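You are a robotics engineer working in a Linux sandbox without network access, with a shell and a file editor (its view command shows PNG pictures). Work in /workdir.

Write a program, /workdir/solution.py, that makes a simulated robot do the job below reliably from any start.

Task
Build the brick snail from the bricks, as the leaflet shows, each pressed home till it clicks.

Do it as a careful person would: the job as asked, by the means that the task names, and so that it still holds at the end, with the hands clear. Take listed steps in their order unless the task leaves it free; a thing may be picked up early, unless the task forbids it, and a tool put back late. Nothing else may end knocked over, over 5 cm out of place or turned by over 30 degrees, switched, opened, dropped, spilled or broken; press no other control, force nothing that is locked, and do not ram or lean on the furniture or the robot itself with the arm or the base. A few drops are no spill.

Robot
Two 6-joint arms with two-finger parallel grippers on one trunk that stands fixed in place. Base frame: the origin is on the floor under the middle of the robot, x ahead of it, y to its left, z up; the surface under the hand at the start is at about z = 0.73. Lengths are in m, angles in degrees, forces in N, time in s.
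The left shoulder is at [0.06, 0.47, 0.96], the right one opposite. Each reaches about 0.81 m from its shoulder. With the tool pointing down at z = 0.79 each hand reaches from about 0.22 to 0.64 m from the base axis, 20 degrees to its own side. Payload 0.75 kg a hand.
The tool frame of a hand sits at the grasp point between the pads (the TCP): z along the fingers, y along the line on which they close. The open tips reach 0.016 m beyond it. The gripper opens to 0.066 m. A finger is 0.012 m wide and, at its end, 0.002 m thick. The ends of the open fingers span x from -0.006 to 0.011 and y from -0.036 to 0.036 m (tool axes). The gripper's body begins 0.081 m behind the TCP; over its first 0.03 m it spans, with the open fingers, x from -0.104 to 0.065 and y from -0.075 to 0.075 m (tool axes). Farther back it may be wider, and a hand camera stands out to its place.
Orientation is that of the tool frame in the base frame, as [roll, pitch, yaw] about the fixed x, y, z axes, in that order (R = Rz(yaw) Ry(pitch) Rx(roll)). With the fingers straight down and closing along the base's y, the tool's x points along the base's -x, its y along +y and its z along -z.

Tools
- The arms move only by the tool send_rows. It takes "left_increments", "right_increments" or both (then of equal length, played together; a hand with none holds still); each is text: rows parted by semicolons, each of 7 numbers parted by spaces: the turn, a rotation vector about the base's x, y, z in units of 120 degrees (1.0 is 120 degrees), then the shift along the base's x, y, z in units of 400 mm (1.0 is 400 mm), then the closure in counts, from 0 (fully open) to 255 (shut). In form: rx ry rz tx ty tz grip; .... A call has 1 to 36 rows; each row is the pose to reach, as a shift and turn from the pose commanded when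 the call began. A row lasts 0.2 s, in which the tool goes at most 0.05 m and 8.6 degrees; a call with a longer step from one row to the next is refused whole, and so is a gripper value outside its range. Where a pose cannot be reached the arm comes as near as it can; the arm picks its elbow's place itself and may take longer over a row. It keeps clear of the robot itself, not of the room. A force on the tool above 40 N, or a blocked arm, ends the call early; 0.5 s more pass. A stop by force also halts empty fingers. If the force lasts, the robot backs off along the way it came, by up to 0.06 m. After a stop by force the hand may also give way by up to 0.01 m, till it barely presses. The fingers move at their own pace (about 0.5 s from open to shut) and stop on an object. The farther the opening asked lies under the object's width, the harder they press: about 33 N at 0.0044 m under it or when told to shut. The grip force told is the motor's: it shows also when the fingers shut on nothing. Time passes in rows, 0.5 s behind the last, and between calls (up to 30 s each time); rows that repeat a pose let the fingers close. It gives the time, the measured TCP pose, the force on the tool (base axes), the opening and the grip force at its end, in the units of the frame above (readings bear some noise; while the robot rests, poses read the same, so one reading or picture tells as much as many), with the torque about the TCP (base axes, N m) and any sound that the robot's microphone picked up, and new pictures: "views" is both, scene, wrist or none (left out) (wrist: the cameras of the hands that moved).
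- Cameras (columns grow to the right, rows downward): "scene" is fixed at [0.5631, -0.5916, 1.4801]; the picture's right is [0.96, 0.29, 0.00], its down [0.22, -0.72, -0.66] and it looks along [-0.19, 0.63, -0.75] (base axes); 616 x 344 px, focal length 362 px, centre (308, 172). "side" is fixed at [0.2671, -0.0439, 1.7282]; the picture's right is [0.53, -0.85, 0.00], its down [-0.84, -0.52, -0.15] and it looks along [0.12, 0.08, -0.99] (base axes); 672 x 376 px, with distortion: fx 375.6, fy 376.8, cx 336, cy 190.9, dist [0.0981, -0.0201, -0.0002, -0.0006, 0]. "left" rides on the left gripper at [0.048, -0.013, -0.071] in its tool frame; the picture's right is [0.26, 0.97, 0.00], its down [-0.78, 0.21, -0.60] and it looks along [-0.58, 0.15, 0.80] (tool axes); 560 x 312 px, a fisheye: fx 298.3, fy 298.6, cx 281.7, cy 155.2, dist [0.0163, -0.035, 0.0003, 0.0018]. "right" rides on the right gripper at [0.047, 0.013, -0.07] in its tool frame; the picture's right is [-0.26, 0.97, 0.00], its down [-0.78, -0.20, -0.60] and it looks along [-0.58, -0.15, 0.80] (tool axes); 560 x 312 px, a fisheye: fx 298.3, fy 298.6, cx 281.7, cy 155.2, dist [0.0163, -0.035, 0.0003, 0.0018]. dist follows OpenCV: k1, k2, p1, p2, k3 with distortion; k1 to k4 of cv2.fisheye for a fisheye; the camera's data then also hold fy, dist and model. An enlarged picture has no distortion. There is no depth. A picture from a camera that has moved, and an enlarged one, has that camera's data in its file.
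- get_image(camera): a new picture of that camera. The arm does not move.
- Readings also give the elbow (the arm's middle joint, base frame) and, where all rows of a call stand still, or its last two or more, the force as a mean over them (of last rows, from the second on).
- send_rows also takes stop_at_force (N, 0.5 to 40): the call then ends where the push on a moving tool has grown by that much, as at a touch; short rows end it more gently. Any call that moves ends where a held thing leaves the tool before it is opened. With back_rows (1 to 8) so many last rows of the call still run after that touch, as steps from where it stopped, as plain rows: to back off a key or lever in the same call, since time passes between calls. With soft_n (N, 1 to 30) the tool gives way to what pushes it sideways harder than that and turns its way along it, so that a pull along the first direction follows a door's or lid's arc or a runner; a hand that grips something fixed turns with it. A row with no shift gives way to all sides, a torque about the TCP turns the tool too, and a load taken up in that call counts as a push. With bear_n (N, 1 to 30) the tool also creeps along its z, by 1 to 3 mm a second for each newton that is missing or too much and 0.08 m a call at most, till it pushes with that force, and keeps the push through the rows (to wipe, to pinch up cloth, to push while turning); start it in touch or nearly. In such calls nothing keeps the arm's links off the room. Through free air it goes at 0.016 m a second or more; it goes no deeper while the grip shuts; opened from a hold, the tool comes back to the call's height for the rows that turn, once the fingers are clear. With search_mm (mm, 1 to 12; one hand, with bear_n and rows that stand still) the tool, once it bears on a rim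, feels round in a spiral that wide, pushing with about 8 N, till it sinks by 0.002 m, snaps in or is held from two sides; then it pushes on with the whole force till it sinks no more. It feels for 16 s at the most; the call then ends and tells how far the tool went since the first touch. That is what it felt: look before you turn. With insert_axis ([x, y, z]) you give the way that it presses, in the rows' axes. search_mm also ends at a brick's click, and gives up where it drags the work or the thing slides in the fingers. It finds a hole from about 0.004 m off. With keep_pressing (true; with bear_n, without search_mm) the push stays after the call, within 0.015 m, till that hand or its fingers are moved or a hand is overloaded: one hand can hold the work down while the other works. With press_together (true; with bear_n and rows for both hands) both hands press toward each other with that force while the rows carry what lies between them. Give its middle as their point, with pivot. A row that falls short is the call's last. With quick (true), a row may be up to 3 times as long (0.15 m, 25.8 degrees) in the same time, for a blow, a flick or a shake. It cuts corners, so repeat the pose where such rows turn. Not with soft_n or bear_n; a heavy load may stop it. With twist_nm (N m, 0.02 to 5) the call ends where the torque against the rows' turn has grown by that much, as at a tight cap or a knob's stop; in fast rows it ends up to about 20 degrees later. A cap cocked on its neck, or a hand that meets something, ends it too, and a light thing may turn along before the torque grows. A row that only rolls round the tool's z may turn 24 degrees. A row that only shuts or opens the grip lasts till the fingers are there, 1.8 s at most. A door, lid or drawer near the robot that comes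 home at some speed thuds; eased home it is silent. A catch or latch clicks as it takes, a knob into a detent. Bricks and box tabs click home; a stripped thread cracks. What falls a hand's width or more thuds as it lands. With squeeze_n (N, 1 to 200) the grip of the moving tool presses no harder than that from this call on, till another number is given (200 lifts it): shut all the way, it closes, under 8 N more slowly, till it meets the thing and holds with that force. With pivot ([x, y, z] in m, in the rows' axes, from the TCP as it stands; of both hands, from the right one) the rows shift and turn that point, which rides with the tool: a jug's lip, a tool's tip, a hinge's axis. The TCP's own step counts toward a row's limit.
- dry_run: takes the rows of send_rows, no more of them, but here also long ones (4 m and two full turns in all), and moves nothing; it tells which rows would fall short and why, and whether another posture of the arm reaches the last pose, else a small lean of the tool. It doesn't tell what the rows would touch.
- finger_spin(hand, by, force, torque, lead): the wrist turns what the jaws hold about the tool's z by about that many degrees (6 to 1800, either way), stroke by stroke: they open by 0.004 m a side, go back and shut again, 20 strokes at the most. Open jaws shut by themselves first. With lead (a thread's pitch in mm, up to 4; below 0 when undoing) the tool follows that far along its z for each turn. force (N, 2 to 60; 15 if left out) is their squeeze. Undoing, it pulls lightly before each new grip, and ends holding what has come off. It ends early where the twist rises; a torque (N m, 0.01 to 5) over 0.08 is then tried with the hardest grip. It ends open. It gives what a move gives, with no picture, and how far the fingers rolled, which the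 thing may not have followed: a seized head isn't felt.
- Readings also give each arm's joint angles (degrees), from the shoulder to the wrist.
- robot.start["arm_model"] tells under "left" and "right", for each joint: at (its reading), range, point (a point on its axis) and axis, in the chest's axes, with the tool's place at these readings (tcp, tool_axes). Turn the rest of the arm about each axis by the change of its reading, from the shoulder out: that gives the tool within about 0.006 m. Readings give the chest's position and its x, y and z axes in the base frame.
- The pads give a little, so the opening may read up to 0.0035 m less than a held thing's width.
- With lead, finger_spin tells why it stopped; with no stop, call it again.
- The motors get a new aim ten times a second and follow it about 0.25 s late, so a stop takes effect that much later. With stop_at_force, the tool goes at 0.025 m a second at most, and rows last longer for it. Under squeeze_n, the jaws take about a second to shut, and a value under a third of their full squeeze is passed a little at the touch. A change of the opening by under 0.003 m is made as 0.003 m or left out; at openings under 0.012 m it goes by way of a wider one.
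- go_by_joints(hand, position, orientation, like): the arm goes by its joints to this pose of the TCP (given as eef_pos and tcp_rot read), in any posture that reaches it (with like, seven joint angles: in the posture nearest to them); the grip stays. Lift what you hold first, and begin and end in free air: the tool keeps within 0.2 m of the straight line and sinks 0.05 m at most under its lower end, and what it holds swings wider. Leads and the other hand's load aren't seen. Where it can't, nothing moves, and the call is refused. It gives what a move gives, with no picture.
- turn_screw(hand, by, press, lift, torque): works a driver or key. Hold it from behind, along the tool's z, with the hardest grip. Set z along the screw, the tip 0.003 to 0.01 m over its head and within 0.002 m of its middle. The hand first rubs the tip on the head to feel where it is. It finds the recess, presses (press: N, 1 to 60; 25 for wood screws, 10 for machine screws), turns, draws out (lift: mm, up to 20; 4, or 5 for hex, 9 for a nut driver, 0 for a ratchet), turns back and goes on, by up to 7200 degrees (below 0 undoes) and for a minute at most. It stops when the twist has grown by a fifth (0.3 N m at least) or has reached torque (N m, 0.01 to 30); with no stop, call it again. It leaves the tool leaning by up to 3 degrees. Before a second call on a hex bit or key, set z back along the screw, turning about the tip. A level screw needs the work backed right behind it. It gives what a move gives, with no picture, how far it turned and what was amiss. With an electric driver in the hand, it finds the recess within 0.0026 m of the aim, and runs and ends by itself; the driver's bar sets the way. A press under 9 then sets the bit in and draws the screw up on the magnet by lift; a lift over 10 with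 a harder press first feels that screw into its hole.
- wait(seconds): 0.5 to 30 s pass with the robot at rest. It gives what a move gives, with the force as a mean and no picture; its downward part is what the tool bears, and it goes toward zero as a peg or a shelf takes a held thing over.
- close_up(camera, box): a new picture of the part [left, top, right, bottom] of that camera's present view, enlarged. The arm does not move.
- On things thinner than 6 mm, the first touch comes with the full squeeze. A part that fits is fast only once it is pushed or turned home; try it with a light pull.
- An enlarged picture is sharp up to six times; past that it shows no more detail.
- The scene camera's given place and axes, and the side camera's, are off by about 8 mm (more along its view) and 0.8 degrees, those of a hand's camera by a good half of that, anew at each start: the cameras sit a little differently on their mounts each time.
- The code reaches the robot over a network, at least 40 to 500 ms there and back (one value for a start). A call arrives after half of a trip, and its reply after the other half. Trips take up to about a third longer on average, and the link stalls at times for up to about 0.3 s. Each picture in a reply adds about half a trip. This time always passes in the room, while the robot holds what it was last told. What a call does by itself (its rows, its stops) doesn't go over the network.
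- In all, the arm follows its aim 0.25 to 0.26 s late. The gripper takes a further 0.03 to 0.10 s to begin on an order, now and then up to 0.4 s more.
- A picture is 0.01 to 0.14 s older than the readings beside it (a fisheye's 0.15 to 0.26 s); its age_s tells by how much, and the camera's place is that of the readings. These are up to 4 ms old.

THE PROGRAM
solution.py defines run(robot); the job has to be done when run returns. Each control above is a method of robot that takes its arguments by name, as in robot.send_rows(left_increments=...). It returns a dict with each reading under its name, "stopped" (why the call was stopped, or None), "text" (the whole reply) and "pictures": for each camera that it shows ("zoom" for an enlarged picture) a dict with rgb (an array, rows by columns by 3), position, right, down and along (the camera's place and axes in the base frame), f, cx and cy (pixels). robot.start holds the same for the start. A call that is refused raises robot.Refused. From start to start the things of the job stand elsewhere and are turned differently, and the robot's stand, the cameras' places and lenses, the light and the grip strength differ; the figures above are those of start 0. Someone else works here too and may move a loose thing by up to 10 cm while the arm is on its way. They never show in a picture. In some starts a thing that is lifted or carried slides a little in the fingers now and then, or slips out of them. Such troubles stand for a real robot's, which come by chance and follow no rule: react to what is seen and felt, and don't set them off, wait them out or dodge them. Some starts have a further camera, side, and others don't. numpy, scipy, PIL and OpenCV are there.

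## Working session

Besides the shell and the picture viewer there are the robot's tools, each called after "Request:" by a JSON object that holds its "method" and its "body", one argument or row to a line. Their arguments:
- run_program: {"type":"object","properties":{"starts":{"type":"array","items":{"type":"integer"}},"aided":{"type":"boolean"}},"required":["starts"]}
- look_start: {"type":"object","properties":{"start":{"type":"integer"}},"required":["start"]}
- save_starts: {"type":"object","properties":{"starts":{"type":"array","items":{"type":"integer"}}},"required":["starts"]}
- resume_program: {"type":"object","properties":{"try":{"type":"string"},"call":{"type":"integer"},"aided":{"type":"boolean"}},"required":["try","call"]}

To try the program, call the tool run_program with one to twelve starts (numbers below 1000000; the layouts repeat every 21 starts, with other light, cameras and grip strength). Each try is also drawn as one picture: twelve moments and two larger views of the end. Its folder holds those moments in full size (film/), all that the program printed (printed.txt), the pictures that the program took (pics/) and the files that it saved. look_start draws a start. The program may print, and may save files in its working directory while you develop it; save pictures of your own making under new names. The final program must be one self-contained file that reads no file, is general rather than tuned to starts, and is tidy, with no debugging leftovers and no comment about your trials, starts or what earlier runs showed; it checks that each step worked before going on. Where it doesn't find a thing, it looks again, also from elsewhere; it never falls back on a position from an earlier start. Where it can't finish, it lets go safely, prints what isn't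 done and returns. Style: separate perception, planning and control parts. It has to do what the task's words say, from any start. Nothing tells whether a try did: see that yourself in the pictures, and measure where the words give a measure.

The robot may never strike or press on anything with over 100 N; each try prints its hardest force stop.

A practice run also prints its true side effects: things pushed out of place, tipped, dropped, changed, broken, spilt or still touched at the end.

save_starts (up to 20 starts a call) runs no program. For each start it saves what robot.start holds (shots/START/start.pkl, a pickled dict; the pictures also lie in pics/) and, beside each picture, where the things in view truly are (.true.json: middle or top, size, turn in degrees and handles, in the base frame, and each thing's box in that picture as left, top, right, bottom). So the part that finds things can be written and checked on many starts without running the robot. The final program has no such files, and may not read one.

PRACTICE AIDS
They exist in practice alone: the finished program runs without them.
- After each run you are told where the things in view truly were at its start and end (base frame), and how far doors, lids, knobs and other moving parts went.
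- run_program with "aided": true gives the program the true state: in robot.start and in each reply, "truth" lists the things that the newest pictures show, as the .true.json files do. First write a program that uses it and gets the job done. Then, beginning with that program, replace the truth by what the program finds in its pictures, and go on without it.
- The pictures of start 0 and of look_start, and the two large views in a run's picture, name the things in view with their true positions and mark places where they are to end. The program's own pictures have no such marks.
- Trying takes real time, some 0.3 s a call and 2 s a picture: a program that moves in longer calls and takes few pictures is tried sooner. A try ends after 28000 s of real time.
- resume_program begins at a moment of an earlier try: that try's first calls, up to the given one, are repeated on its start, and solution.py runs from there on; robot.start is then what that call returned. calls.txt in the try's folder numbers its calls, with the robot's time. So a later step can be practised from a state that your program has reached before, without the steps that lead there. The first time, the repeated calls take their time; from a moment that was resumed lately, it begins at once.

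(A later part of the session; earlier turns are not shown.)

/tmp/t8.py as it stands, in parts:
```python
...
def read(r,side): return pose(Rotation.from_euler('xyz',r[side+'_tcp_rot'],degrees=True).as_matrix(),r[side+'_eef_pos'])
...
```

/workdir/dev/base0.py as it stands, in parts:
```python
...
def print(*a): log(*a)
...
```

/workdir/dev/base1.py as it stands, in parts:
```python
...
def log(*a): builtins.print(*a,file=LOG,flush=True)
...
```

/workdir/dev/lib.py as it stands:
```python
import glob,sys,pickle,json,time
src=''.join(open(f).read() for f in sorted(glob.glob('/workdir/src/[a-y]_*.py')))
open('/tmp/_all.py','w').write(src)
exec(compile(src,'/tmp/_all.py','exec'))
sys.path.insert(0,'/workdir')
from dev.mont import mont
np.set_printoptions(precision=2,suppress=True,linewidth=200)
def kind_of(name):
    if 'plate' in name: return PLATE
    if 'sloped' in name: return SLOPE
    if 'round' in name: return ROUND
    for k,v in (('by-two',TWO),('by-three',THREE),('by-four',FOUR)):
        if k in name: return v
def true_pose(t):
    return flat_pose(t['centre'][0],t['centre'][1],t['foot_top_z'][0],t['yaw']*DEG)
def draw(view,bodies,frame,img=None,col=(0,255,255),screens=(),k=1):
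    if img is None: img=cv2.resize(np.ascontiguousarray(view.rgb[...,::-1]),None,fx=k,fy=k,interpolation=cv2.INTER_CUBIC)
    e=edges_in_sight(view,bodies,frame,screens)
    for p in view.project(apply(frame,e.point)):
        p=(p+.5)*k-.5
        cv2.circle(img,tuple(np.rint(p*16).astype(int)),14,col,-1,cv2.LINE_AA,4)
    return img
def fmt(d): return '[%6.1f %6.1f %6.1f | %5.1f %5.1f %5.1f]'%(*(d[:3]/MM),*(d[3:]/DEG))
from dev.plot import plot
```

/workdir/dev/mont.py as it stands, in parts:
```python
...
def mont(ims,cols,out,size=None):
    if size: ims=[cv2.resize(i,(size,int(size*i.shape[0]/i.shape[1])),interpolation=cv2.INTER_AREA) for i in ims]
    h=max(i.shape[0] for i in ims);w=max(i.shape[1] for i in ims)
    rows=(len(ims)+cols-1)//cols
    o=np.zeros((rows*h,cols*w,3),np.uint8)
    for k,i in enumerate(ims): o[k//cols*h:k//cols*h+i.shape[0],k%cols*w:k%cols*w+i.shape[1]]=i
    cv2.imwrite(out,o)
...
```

Request:
{"method": "run_program", "body": {
  "starts": [0,1,2,7,9,13,16,17],
  "aided": true
}}

```text
start 0: the program ran to its end; ended at 48 s after 44 calls; force stops 0; side effects: none; picture: runs/014_start0/film.png
truly, at the start (base frame, m): green base plate middle [0.526, -0.086, 0.735], turned -90.0 degrees; yellow two-by-two sloped brick middle [0.374, -0.221, 0.742], turned 52.0 degrees; yellow two-by-four brick middle [0.514, 0.12, 0.742], turned 5.0 degrees; yellow two-by-four brick middle [0.453, -0.264, 0.742], turned 176.0 degrees; red two-by-three brick middle [0.534, 0.247, 0.742], turned 137.0 degrees; white two-by-three brick middle [0.438, -0.324, 0.742], turned -167.0 degrees; yellow two-by-two brick middle [0.401, 0.247, 0.742], turned -29.0 degrees; white two-by-two brick middle [0.35, -0.019, 0.742],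 turned 149.0 degrees; blue two-by-four brick middle [0.63, -0.118, 0.742], turned 132.0 degrees; red two-by-two sloped brick middle [0.42, 0.108, 0.742], turned -55.0 degrees; white two-by-two brick middle [0.401, -0.11, 0.742], turned -165.0 degrees; red two-by-two sloped brick middle [0.444, 0.343, 0.742], turned 46.0 degrees; yellow two-by-three brick middle [0.704, 0.254, 0.742], turned 5.0 degrees; black round brick middle [0.606, 0.13, 0.742], turned 20.0 degrees; black round brick middle [0.478, 0.046, 0.742], turned 173.0 degrees; sticker middle [0.481, 0.425, 0.805], turned -90.0 degrees
truly, at the end (base frame, m): green base plate middle [0.526, -0.086, 0.735], turned -90.0 degrees; yellow two-by-two sloped brick middle [0.374, -0.221, 0.742], turned 52.0 degrees; yellow two-by-four brick middle [0.514, 0.12, 0.742], turned 5.0 degrees; yellow two-by-four brick middle [0.453, -0.264, 0.742], turned 176.0 degrees; red two-by-three brick middle [0.534, 0.247, 0.742], turned 137.0 degrees; white two-by-three brick middle [0.438, -0.324, 0.742], turned -167.0 degrees; yellow two-by-two brick middle [0.401, 0.247, 0.742], turned -29.0 degrees; white two-by-two brick middle [0.35, -0.019, 0.742], turned 149.0 degrees; blue two-by-four brick middle [0.63, -0.118, 0.742], turned 132.0 degrees; red two-by-two sloped brick middle [0.42, 0.108, 0.742], turned -55.0 degrees; white two-by-two brick middle [0.401, -0.11, 0.742], turned -165.0 degrees; red two-by-two sloped brick middle [0.444, 0.343, 0.742], turned 46.0 degrees; yellow two-by-three brick middle [0.704, 0.254, 0.742], turned 5.0 degrees; black round brick middle [0.606, 0.13, 0.742], turned 20.0 degrees; black round brick middle [0.478, 0.046, 0.742], turned 173.0 degrees; sticker middle [0.481, 0.425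, 0.805], turned -90.0 degrees
truly, parts that move: gift box front wall turns from 90 (shut) to 0 (open) degrees: 0 at the start, 0 to 0 on the way, 0 at the end

start 1: the program ran to its end; ended at 35 s after 43 calls; force stops 0; side effects: none; picture: runs/014_start1/film.png
truly, at the start (base frame, m): green base plate middle [0.568, -0.123, 0.735], turned 92.0 degrees; yellow two-by-two sloped brick middle [0.662, -0.291, 0.742], turned 77.0 degrees; yellow two-by-four brick middle [0.668, -0.082, 0.742], turned -105.0 degrees; yellow two-by-four brick middle [0.43, -0.187, 0.742], turned 171.0 degrees; red two-by-three brick middle [0.489, 0.082, 0.742], turned -102.0 degrees; white two-by-three brick middle [0.362, -0.398, 0.742], turned -130.0 degrees; yellow two-by-two brick middle [0.405, 0.152, 0.742], turned -26.0 degrees; white two-by-two brick middle [0.466, -0.08, 0.742], turned 76.0 degrees; blue two-by-four brick middle [0.504, -0.38, 0.742], turned -96.0 degrees; red two-by-two sloped brick middle [0.593, -0.261, 0.742], turned 100.0 degrees; white two-by-two brick middle [0.66, -0.364, 0.742], turned 121.0 degrees; red two-by-two sloped brick middle [0.676, 0.225, 0.742], turned -43.0 degrees; yellow two-by-three brick middle [0.394, -0.093, 0.742], turned 119.0 degrees; black round brick middle [0.526, 0.19, 0.742], turned 80.0 degrees; black round brick middle [0.466, 0.019, 0.742], turned -179.0 degrees
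truly, at the end (base frame, m): green base plate middle [0.568, -0.123, 0.735], turned 92.0 degrees; yellow two-by-two sloped brick middle [0.662, -0.291, 0.742], turned 77.0 degrees; yellow two-by-four brick middle [0.668, -0.082, 0.742], turned -105.0 degrees; yellow two-by-four brick middle [0.43, -0.187, 0.742], turned 171.0 degrees; red two-by-three brick middle [0.489, 0.082, 0.742], turned -102.0 degrees; white two-by-three brick middle [0.362, -0.398, 0.742], turned -130.0 degrees; yellow two-by-two brick middle [0.405, 0.152, 0.742], turned -26.0 degrees; white two-by-two brick middle [0.466, -0.08, 0.742], turned 76.0 degrees; blue two-by-four brick middle [0.504, -0.38, 0.742], turned -96.0 degrees; red two-by-two sloped brick middle [0.593, -0.261, 0.742], turned 100.0 degrees; white two-by-two brick middle [0.66, -0.364, 0.742], turned 121.0 degrees; red two-by-two sloped brick middle [0.676, 0.225, 0.742], turned -43.0 degrees; yellow two-by-three brick middle [0.394, -0.093, 0.742], turned 119.0 degrees; black round brick middle [0.526, 0.19, 0.742], turned 80.0 degrees; black round brick middle [0.466, 0.019, 0.742], turned -179.0 degrees; gift box right front ear middle [0.377, 0.52, 0.731], turned to -0.0 degrees (shut 90.0, open 0.0)
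truly, parts that move: gift box front wall turns from 90 (shut) to 0 (open) degrees: 0 at the start, 0 to 0 on the way, 0 at the end; gift box right front ear turns from 90 (shut) to 0 (open) degrees: -0 at the start, -0 to -0 on the way, -0 at the end

start 2: the program ran to its end; ended at 37 s after 48 calls; force stops 0; side effects: none; picture: runs/014_start2/film.png
truly, at the start (base frame, m): green base plate middle [0.506, -0.18, 0.735], turned -179.0 degrees; yellow two-by-two sloped brick middle [0.336, -0.029, 0.742], turned 118.0 degrees; yellow two-by-four brick middle [0.489, 0.13, 0.742], turned 43.0 degrees; yellow two-by-four brick middle [0.357, -0.214, 0.742], turned 174.0 degrees; red two-by-three brick middle [0.456, -0.067, 0.742], turned -32.0 degrees; white two-by-three brick middle [0.363, -0.354, 0.742], turned 89.0 degrees; yellow two-by-two brick middle [0.327, 0.205, 0.742], turned 167.0 degrees; white two-by-two brick middle [0.625, 0.14, 0.742], turned -104.0 degrees; blue two-by-four brick middle [0.491, -0.399, 0.742], turned -163.0 degrees; red two-by-two sloped brick middle [0.577, -0.295, 0.742], turned 103.0 degrees; white two-by-two brick middle [0.446, -0.335, 0.742], turned 65.0 degrees; red two-by-two sloped brick middle [0.417, 0.032, 0.742], turned 161.0 degrees; yellow two-by-three brick middle [0.329, 0.055, 0.742], turned 88.0 degrees; black round brick middle [0.49, 0.216, 0.742], turned 34.0 degrees; black round brick middle [0.542, -0.096, 0.742], turned -21.0 degrees; brick snail leaflet middle [0.754, -0.163, 0.863], turned -93.0 degrees
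truly, at the end (base frame, m): green base plate middle [0.506, -0.18, 0.735], turned -179.0 degrees; yellow two-by-two sloped brick middle [0.336, -0.029, 0.742], turned 118.0 degrees; yellow two-by-four brick middle [0.489, 0.13, 0.742], turned 43.0 degrees; yellow two-by-four brick middle [0.357, -0.214, 0.742], turned 174.0 degrees; red two-by-three brick middle [0.456, -0.067, 0.742], turned -32.0 degrees; white two-by-three brick middle [0.363, -0.354, 0.742], turned 89.0 degrees; yellow two-by-two brick middle [0.327, 0.205, 0.742], turned 167.0 degrees; white two-by-two brick middle [0.625, 0.14, 0.742], turned -104.0 degrees; blue two-by-four brick middle [0.491, -0.399, 0.742], turned -163.0 degrees; red two-by-two sloped brick middle [0.577, -0.295, 0.742], turned 103.0 degrees; white two-by-two brick middle [0.446, -0.335, 0.742], turned 65.0 degrees; red two-by-two sloped brick middle [0.417, 0.032, 0.742], turned 161.0 degrees; yellow two-by-three brick middle [0.329, 0.055, 0.742], turned 88.0 degrees; black round brick middle [0.49, 0.216, 0.742], turned 34.0 degrees; black round brick middle [0.542, -0.096, 0.742], turned -21.0 degrees; sticker middle [0.481, 0.325, 0.805], turned -90.0 degrees
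truly, parts that move: gift box front wall turns from 90 (shut) to 0 (open) degrees: 0 at the start, 0 to 0 on the way, 0 at the end

start 7: the program ran to its end; ended at 48 s after 42 calls; force stops 0; side effects: none; picture: runs/014_start7/film.png
truly, at the start (base frame, m): green base plate middle [0.46, 0.011, 0.735], turned -174.0 degrees; yellow two-by-two sloped brick middle [0.319, -0.123, 0.742], turned -53.0 degrees; yellow two-by-four brick middle [0.521, 0.167, 0.742], turned 74.0 degrees; yellow two-by-four brick middle [0.606, -0.231, 0.742], turned 164.0 degrees; red two-by-three brick middle [0.32, 0.434, 0.742], turned 143.0 degrees; white two-by-three brick middle [0.616, -0.111, 0.742], turned -106.0 degrees; yellow two-by-two brick middle [0.619, 0.196, 0.742], turned 118.0 degrees; white two-by-two brick middle [0.533, 0.343, 0.742], turned 133.0 degrees; blue two-by-four brick middle [0.494, -0.122, 0.742], turned -67.0 degrees; red two-by-two sloped brick middle [0.314, 0.052, 0.742], turned -151.0 degrees; white two-by-two brick middle [0.418, -0.125, 0.742], turned 149.0 degrees; red two-by-two sloped brick middle [0.516, 0.407, 0.742], turned -41.0 degrees; yellow two-by-three brick middle [0.316, 0.155, 0.742], turned -27.0 degrees; black round brick middle [0.737, 0.402, 0.742], turned 57.0 degrees; black round brick middle [0.585, 0.303, 0.742], turned 52.0 degrees; sticker middle [0.481, 0.525, 0.805], turned -90.0 degrees
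truly, at the end (base frame, m): green base plate middle [0.46, 0.011, 0.735], turned -174.0 degrees; yellow two-by-two sloped brick middle [0.319, -0.123, 0.742], turned -53.0 degrees; yellow two-by-four brick middle [0.521, 0.167, 0.742], turned 74.0 degrees; yellow two-by-four brick middle [0.606, -0.231, 0.742], turned 164.0 degrees; red two-by-three brick middle [0.32, 0.434, 0.742], turned 143.0 degrees; white two-by-three brick middle [0.616, -0.111, 0.742], turned -106.0 degrees; yellow two-by-two brick middle [0.619, 0.196, 0.742], turned 118.0 degrees; white two-by-two brick middle [0.533, 0.343, 0.742], turned 133.0 degrees; blue two-by-four brick middle [0.494, -0.122, 0.742], turned -67.0 degrees; red two-by-two sloped brick middle [0.314, 0.052, 0.742], turned -151.0 degrees; white two-by-two brick middle [0.418, -0.125, 0.742], turned 149.0 degrees; red two-by-two sloped brick middle [0.516, 0.407, 0.742], turned -41.0 degrees; yellow two-by-three brick middle [0.316, 0.155, 0.742], turned -27.0 degrees; black round brick middle [0.737, 0.402, 0.742], turned 57.0 degrees; black round brick middle [0.585, 0.303, 0.742], turned 52.0 degrees; sticker middle [0.481, 0.525, 0.805], turned -90.0 degrees
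truly, parts that move: gift box right front ear turns from 90 (shut) to 0 (open) degrees: -0 at the start, -0 to -0 on the way, -0 at the end

start 9: the program ran to its end; ended at 35 s after 50 calls; force stops 0; side effects: none; picture: runs/014_start9/film.png
truly, at the start (base frame, m): green base plate middle [0.491, 0.038, 0.735], turned 164.0 degrees; yellow two-by-two sloped brick middle [0.328, 0.11, 0.742], turned -66.0 degrees; yellow two-by-four brick middle [0.406, 0.21, 0.742], turned -171.0 degrees; yellow two-by-four brick middle [0.56, -0.16, 0.742], turned -83.0 degrees; red two-by-three brick middle [0.446, -0.164, 0.742], turned 129.0 degrees; white two-by-three brick middle [0.329, -0.237, 0.742], turned 76.0 degrees; yellow two-by-two brick middle [0.39, 0.348, 0.742], turned 86.0 degrees; white two-by-two brick middle [0.316, 0.285, 0.742], turned 132.0 degrees; blue two-by-four brick middle [0.446, -0.332, 0.742], turned 7.0 degrees; red two-by-two sloped brick middle [0.373, -0.096, 0.742], turned -90.0 degrees; white two-by-two brick middle [0.569, -0.277, 0.742], turned -33.0 degrees; red two-by-two sloped brick middle [0.578, 0.162, 0.742], turned -3.0 degrees; yellow two-by-three brick middle [0.332, 0.205, 0.742], turned -179.0 degrees; black round brick middle [0.625, 0.3, 0.742], turned 143.0 degrees; black round brick middle [0.324, 0.043, 0.742], turned -162.0 degrees; sticker middle [0.481, 0.425, 0.805], turned -90.0 degrees
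truly, at the end (base frame, m): green base plate middle [0.491, 0.038, 0.735], turned 164.0 degrees; yellow two-by-two sloped brick middle [0.328, 0.11, 0.742], turned -66.0 degrees; yellow two-by-four brick middle [0.406, 0.21, 0.742], turned -171.0 degrees; yellow two-by-four brick middle [0.56, -0.16, 0.742], turned -83.0 degrees; red two-by-three brick middle [0.446, -0.164, 0.742], turned 129.0 degrees; white two-by-three brick middle [0.329, -0.237, 0.742], turned 76.0 degrees; yellow two-by-two brick middle [0.39, 0.348, 0.742], turned 86.0 degrees; white two-by-two brick middle [0.316, 0.285, 0.742], turned 132.0 degrees; blue two-by-four brick middle [0.446, -0.332, 0.742], turned 7.0 degrees; red two-by-two sloped brick middle [0.373, -0.096, 0.742], turned -90.0 degrees; white two-by-two brick middle [0.569, -0.277, 0.742], turned -33.0 degrees; red two-by-two sloped brick middle [0.578, 0.162, 0.742], turned -3.0 degrees; yellow two-by-three brick middle [0.332, 0.205, 0.742], turned -179.0 degrees; black round brick middle [0.625, 0.3, 0.742], turned 143.0 degrees; black round brick middle [0.324, 0.043, 0.742], turned -162.0 degrees; sticker middle [0.481, 0.425, 0.805], turned -90.0 degrees
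truly, parts that move: gift box front wall turns from 90 (shut) to 0 (open) degrees: 0 at the start, 0 to 0 on the way, 0 at the end

start 13: the program ran to its end; ended at 43 s after 47 calls; force stops 0; side effects: none; picture: runs/014_start13/film.png
truly, at the start (base frame, m): green base plate middle [0.399, -0.145, 0.735], turned -93.0 degrees; yellow two-by-two sloped brick middle [0.264, -0.388, 0.742], turned -143.0 degrees; yellow two-by-four brick middle [0.274, -0.081, 0.742], turned 0.0 degrees; yellow two-by-four brick middle [0.539, -0.142, 0.742], turned 9.0 degrees; red two-by-three brick middle [0.56, 0.038, 0.742], turned 8.0 degrees; white two-by-three brick middle [0.281, -0.311, 0.742], turned 68.0 degrees; yellow two-by-two brick middle [0.403, 0.11, 0.742], turned 152.0 degrees; white two-by-two brick middle [0.291, 0.021, 0.742], turned -76.0 degrees; blue two-by-four brick middle [0.468, -0.311, 0.742], turned 155.0 degrees; red two-by-two sloped brick middle [0.307, -0.21, 0.742], turned -134.0 degrees; white two-by-two brick middle [0.324, -0.434, 0.742], turned -74.0 degrees; red two-by-two sloped brick middle [0.38, 0.247, 0.742], turned -12.0 degrees; yellow two-by-three brick middle [0.432, 0.005, 0.742], turned 28.0 degrees; black round brick middle [0.55, 0.13, 0.742], turned 123.0 degrees; black round brick middle [0.307, 0.11, 0.742], turned 18.0 degrees; sticker middle [0.431, 0.325, 0.805], turned -90.0 degrees
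truly, at the end (base frame, m): green base plate middle [0.399, -0.145, 0.735], turned -93.0 degrees; yellow two-by-two sloped brick middle [0.264, -0.388, 0.742], turned -143.0 degrees; yellow two-by-four brick middle [0.274, -0.081, 0.742], turned 0.0 degrees; yellow two-by-four brick middle [0.539, -0.142, 0.742], turned 9.0 degrees; red two-by-three brick middle [0.56, 0.038, 0.742], turned 8.0 degrees; white two-by-three brick middle [0.281, -0.311, 0.742], turned 68.0 degrees; yellow two-by-two brick middle [0.403, 0.11, 0.742], turned 152.0 degrees; white two-by-two brick middle [0.291, 0.021, 0.742], turned -76.0 degrees; blue two-by-four brick middle [0.468, -0.311, 0.742], turned 155.0 degrees; red two-by-two sloped brick middle [0.307, -0.21, 0.742], turned -134.0 degrees; white two-by-two brick middle [0.324, -0.434, 0.742], turned -74.0 degrees; red two-by-two sloped brick middle [0.38, 0.247, 0.742], turned -12.0 degrees; yellow two-by-three brick middle [0.432, 0.005, 0.742], turned 28.0 degrees; black round brick middle [0.55, 0.13, 0.742], turned 123.0 degrees; black round brick middle [0.307, 0.11, 0.742], turned 18.0 degrees; sticker middle [0.431, 0.325, 0.805], turned -90.0 degrees
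truly, parts that move: gift box front wall turns from 90 (shut) to 0 (open) degrees: 0 at the start, 0 to 0 on the way, 0 at the end

start 16: the program ran to its end; ended at 45 s after 48 calls; force stops 0; side effects: none; picture: runs/014_start16/film.png
truly, at the start (base frame, m): green base plate middle [0.584, -0.102, 0.735], turned -101.0 degrees; yellow two-by-two sloped brick middle [0.455, -0.189, 0.742], turned 105.0 degrees; yellow two-by-four brick middle [0.557, 0.073, 0.742], turned -88.0 degrees; yellow two-by-four brick middle [0.31, -0.203, 0.742], turned 108.0 degrees; red two-by-three brick middle [0.503, 0.166, 0.742], turned -2.0 degrees; white two-by-three brick middle [0.357, -0.298, 0.742], turned -52.0 degrees; yellow two-by-two brick middle [0.331, 0.185, 0.742], turned 144.0 degrees; white two-by-two brick middle [0.412, -0.122, 0.742], turned -154.0 degrees; blue two-by-four brick middle [0.511, -0.376, 0.742], turned -60.0 degrees; red two-by-two sloped brick middle [0.562, -0.28, 0.742], turned -108.0 degrees; white two-by-two brick middle [0.667, -0.355, 0.742], turned -35.0 degrees; red two-by-two sloped brick middle [0.454, -0.028, 0.742], turned -24.0 degrees; yellow two-by-three brick middle [0.328, -0.044, 0.742], turned 160.0 degrees; black round brick middle [0.51, 0.072, 0.742], turned 154.0 degrees; black round brick middle [0.43, 0.039, 0.742], turned 121.0 degrees; sticker middle [0.481, 0.325, 0.805], turned -90.0 degrees
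truly, at the end (base frame, m): green base plate middle [0.584, -0.102, 0.735], turned -101.0 degrees; yellow two-by-two sloped brick middle [0.455, -0.189, 0.742], turned 105.0 degrees; yellow two-by-four brick middle [0.557, 0.073, 0.742], turned -88.0 degrees; yellow two-by-four brick middle [0.31, -0.203, 0.742], turned 108.0 degrees; red two-by-three brick middle [0.503, 0.166, 0.742], turned -2.0 degrees; white two-by-three brick middle [0.357, -0.298, 0.742], turned -52.0 degrees; yellow two-by-two brick middle [0.331, 0.185, 0.742], turned 144.0 degrees; white two-by-two brick middle [0.412, -0.122, 0.742], turned -154.0 degrees; blue two-by-four brick middle [0.511, -0.376, 0.742], turned -60.0 degrees; red two-by-two sloped brick middle [0.562, -0.28, 0.742], turned -108.0 degrees; white two-by-two brick middle [0.667, -0.355, 0.742], turned -35.0 degrees; red two-by-two sloped brick middle [0.454, -0.028, 0.742], turned -24.0 degrees; yellow two-by-three brick middle [0.328, -0.044, 0.742], turned 160.0 degrees; black round brick middle [0.51, 0.072, 0.742], turned 154.0 degrees; black round brick middle [0.43, 0.039, 0.742], turned 121.0 degrees; sticker middle [0.481, 0.325, 0.805], turned -90.0 degrees
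truly, parts that move: gift box front wall turns from 90 (shut) to 0 (open) degrees: 0 at the start, 0 to 0 on the way, 0 at the end

start 17: the program ran to its end; ended at 37 s after 46 calls; force stops 0; side effects: none; picture: runs/014_start17/film.png
truly, at the start (base frame, m): green base plate middle [0.479, -0.122, 0.735], turned 161.0 degrees; yellow two-by-two sloped brick middle [0.555, 0.019, 0.742], turned -48.0 degrees; yellow two-by-four brick middle [0.366, 0.239, 0.742], turned -40.0 degrees; yellow two-by-four brick middle [0.283, -0.117, 0.742], turned -172.0 degrees; red two-by-three brick middle [0.457, 0.102, 0.742], turned -149.0 degrees; white two-by-three brick middle [0.328, -0.271, 0.742], turned -79.0 degrees; yellow two-by-two brick middle [0.444, 0.191, 0.742], turned -52.0 degrees; white two-by-two brick middle [0.517, 0.206, 0.742], turned 68.0 degrees; blue two-by-four brick middle [0.539, -0.294, 0.742], turned -115.0 degrees; red two-by-two sloped brick middle [0.332, -0.026, 0.742], turned 98.0 degrees; white two-by-two brick middle [0.318, -0.169, 0.742], turned 94.0 degrees; red two-by-two sloped brick middle [0.33, 0.077, 0.742], turned 37.0 degrees; yellow two-by-three brick middle [0.248, -0.002, 0.742], turned 53.0 degrees; black round brick middle [0.568, 0.153, 0.742], turned 28.0 degrees; black round brick middle [0.409, 0.014, 0.742], turned -146.0 degrees; sticker middle [0.431, 0.425, 0.805], turned -90.0 degrees
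truly, at the end (base frame, m): green base plate middle [0.479, -0.122, 0.735], turned 161.0 degrees; yellow two-by-two sloped brick middle [0.555, 0.019, 0.742], turned -48.0 degrees; yellow two-by-four brick middle [0.366, 0.239, 0.742], turned -40.0 degrees; yellow two-by-four brick middle [0.283, -0.117, 0.742], turned -172.0 degrees; red two-by-three brick middle [0.457, 0.102, 0.742], turned -149.0 degrees; white two-by-three brick middle [0.328, -0.271, 0.742], turned -79.0 degrees; yellow two-by-two brick middle [0.444, 0.191, 0.742], turned -52.0 degrees; white two-by-two brick middle [0.517, 0.206, 0.742], turned 68.0 degrees; blue two-by-four brick middle [0.539, -0.294, 0.742], turned -115.0 degrees; red two-by-two sloped brick middle [0.332, -0.026, 0.742], turned 98.0 degrees; white two-by-two brick middle [0.318, -0.169, 0.742], turned 94.0 degrees; red two-by-two sloped brick middle [0.33, 0.077, 0.742], turned 37.0 degrees; yellow two-by-three brick middle [0.248, -0.002, 0.742], turned 53.0 degrees; black round brick middle [0.568, 0.153, 0.742], turned 28.0 degrees; black round brick middle [0.409, 0.014, 0.742], turned -146.0 degrees; sticker middle [0.431, 0.425, 0.805], turned -90.0 degrees
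truly, parts that move: gift box right front ear turns from 90 (shut) to 0 (open) degrees: -0 at the start, -0 to -0 on the way, -0 at the end
```

```bash
cd /workdir
cat > /tmp/t16.py <<'EOF'
exec(open('/workdir/dev/lib.py').read())
D=pickle.load(open('/workdir/runs/014_start1/log.pkl','rb'))
print([c for c,p in D['fixed']])
ims=[p['rgb'][...,::-1] for c,p in D['fixed']]
mont(ims,4,'/tmp/a.png',400)
mont([w[2][...,::-1] for w in D['wrist'][2:]],6,'/tmp/b.png',266)
a,b=cv2.imread('/tmp/a.png'),cv2.imread('/tmp/b.png');mont([a,b],1,'/tmp/a.png');cv2.imwrite('/tmp/a.png',cv2.imread('/tmp/a.png')[:len(a)+len(b)])
EOF
python3 /tmp/t16.py
```

```text
['side', 'side', 'side', 'side', 'side', 'side', 'side', 'side', 'side', 'side', 'side', 'scene', 'scene', 'scene', 'scene', 'scene', 'scene', 'scene', 'scene', 'scene']
```

View /tmp/a.png

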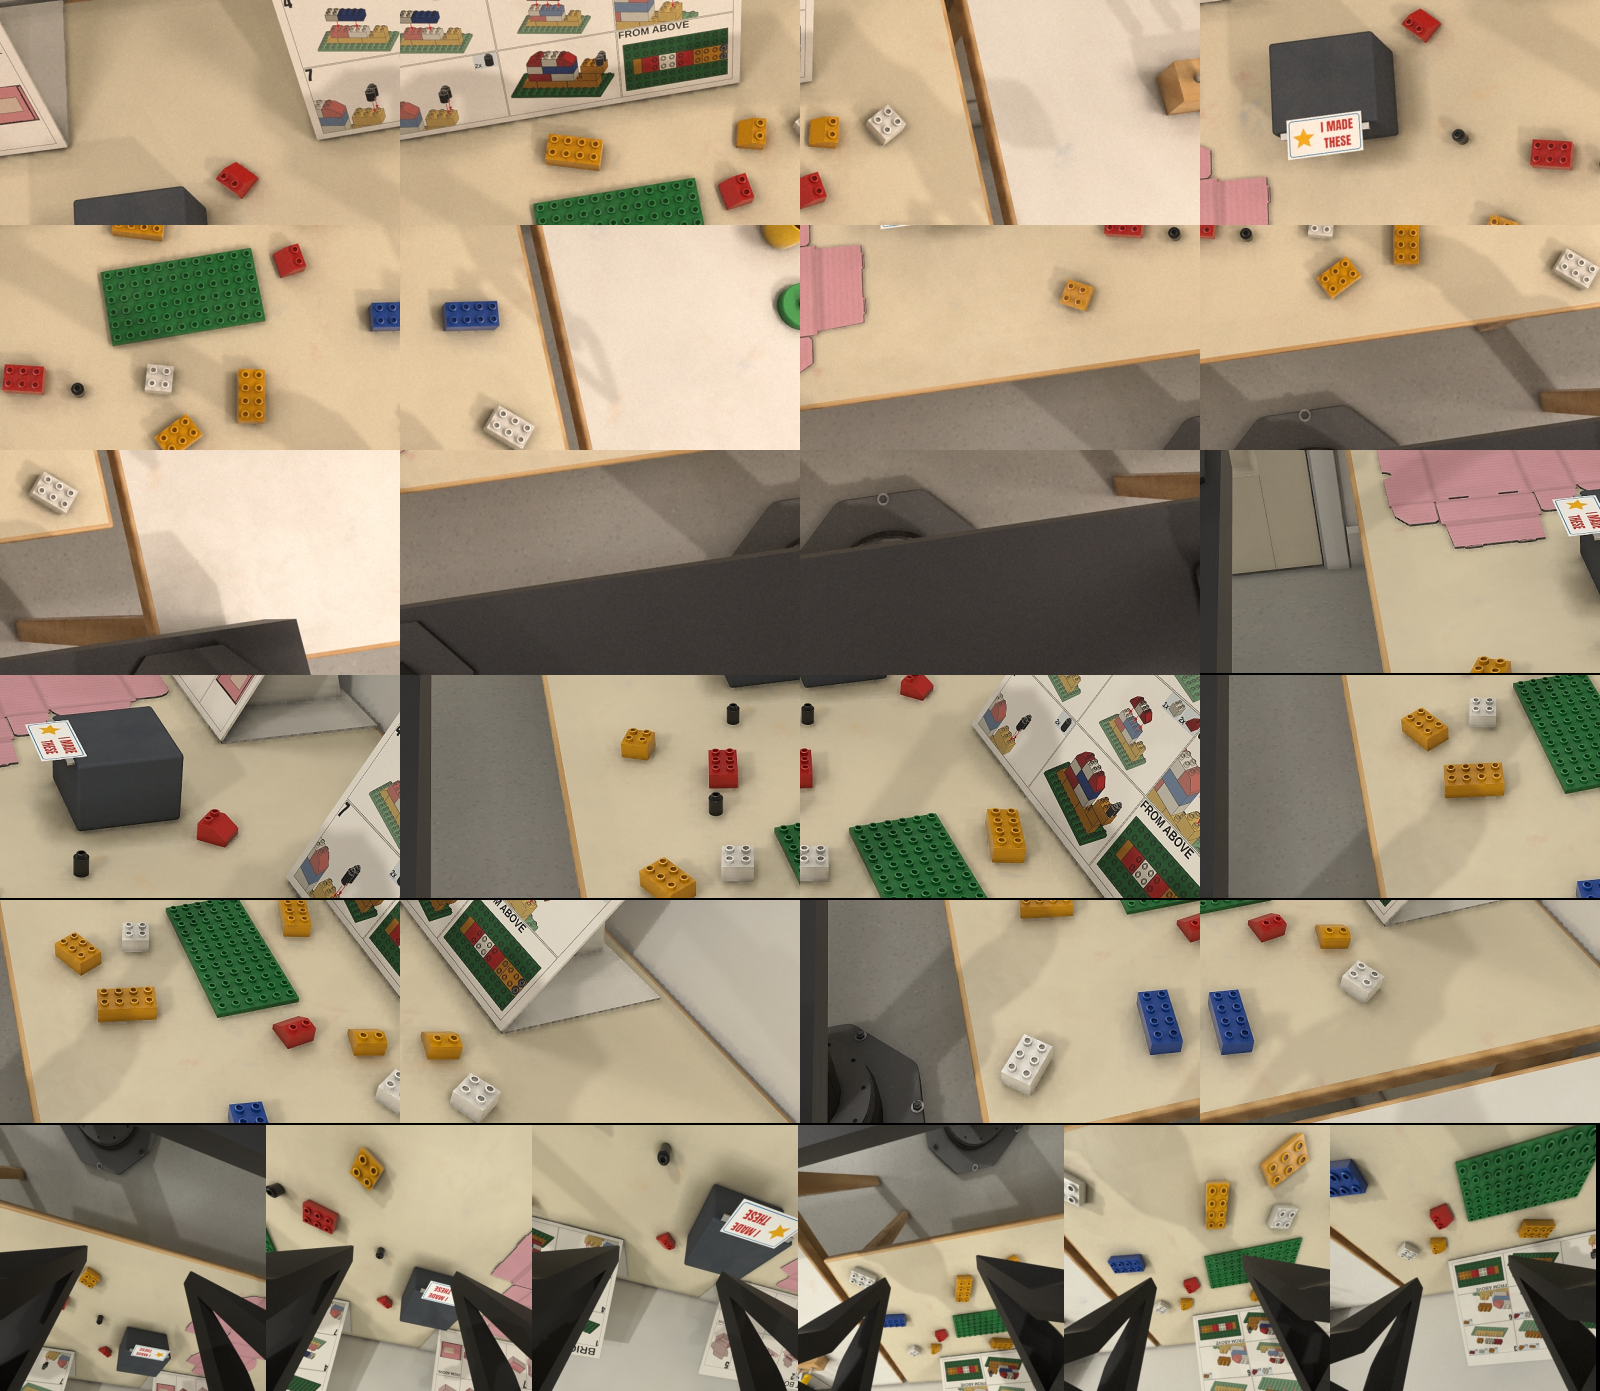

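```bash
cd /workdir; ls; wc -l src/* dev/*
```

```text
__pycache__
dev
pics
runs
shots
solution.py
src
start0
   81 src/a_geometry.py
  100 src/b_shapes.py
  191 src/c_tracking.py
   53 src/d_hand_eye.py
   55 src/f_kinematics.py
  140 src/h_arm.py
   35 dev/base0.py
   90 dev/base1.py
   36 dev/e_coll.py
    9 dev/e_fing.py
   30 dev/e_fric.py
   29 dev/e_fric2.py
   16 dev/e_rep.py
   32 dev/e_snap.py
   24 dev/lib.py
    3 dev/mk.sh
   10 dev/mont.py
   14 dev/notes.md
   14 dev/plot.py
  962 total
```

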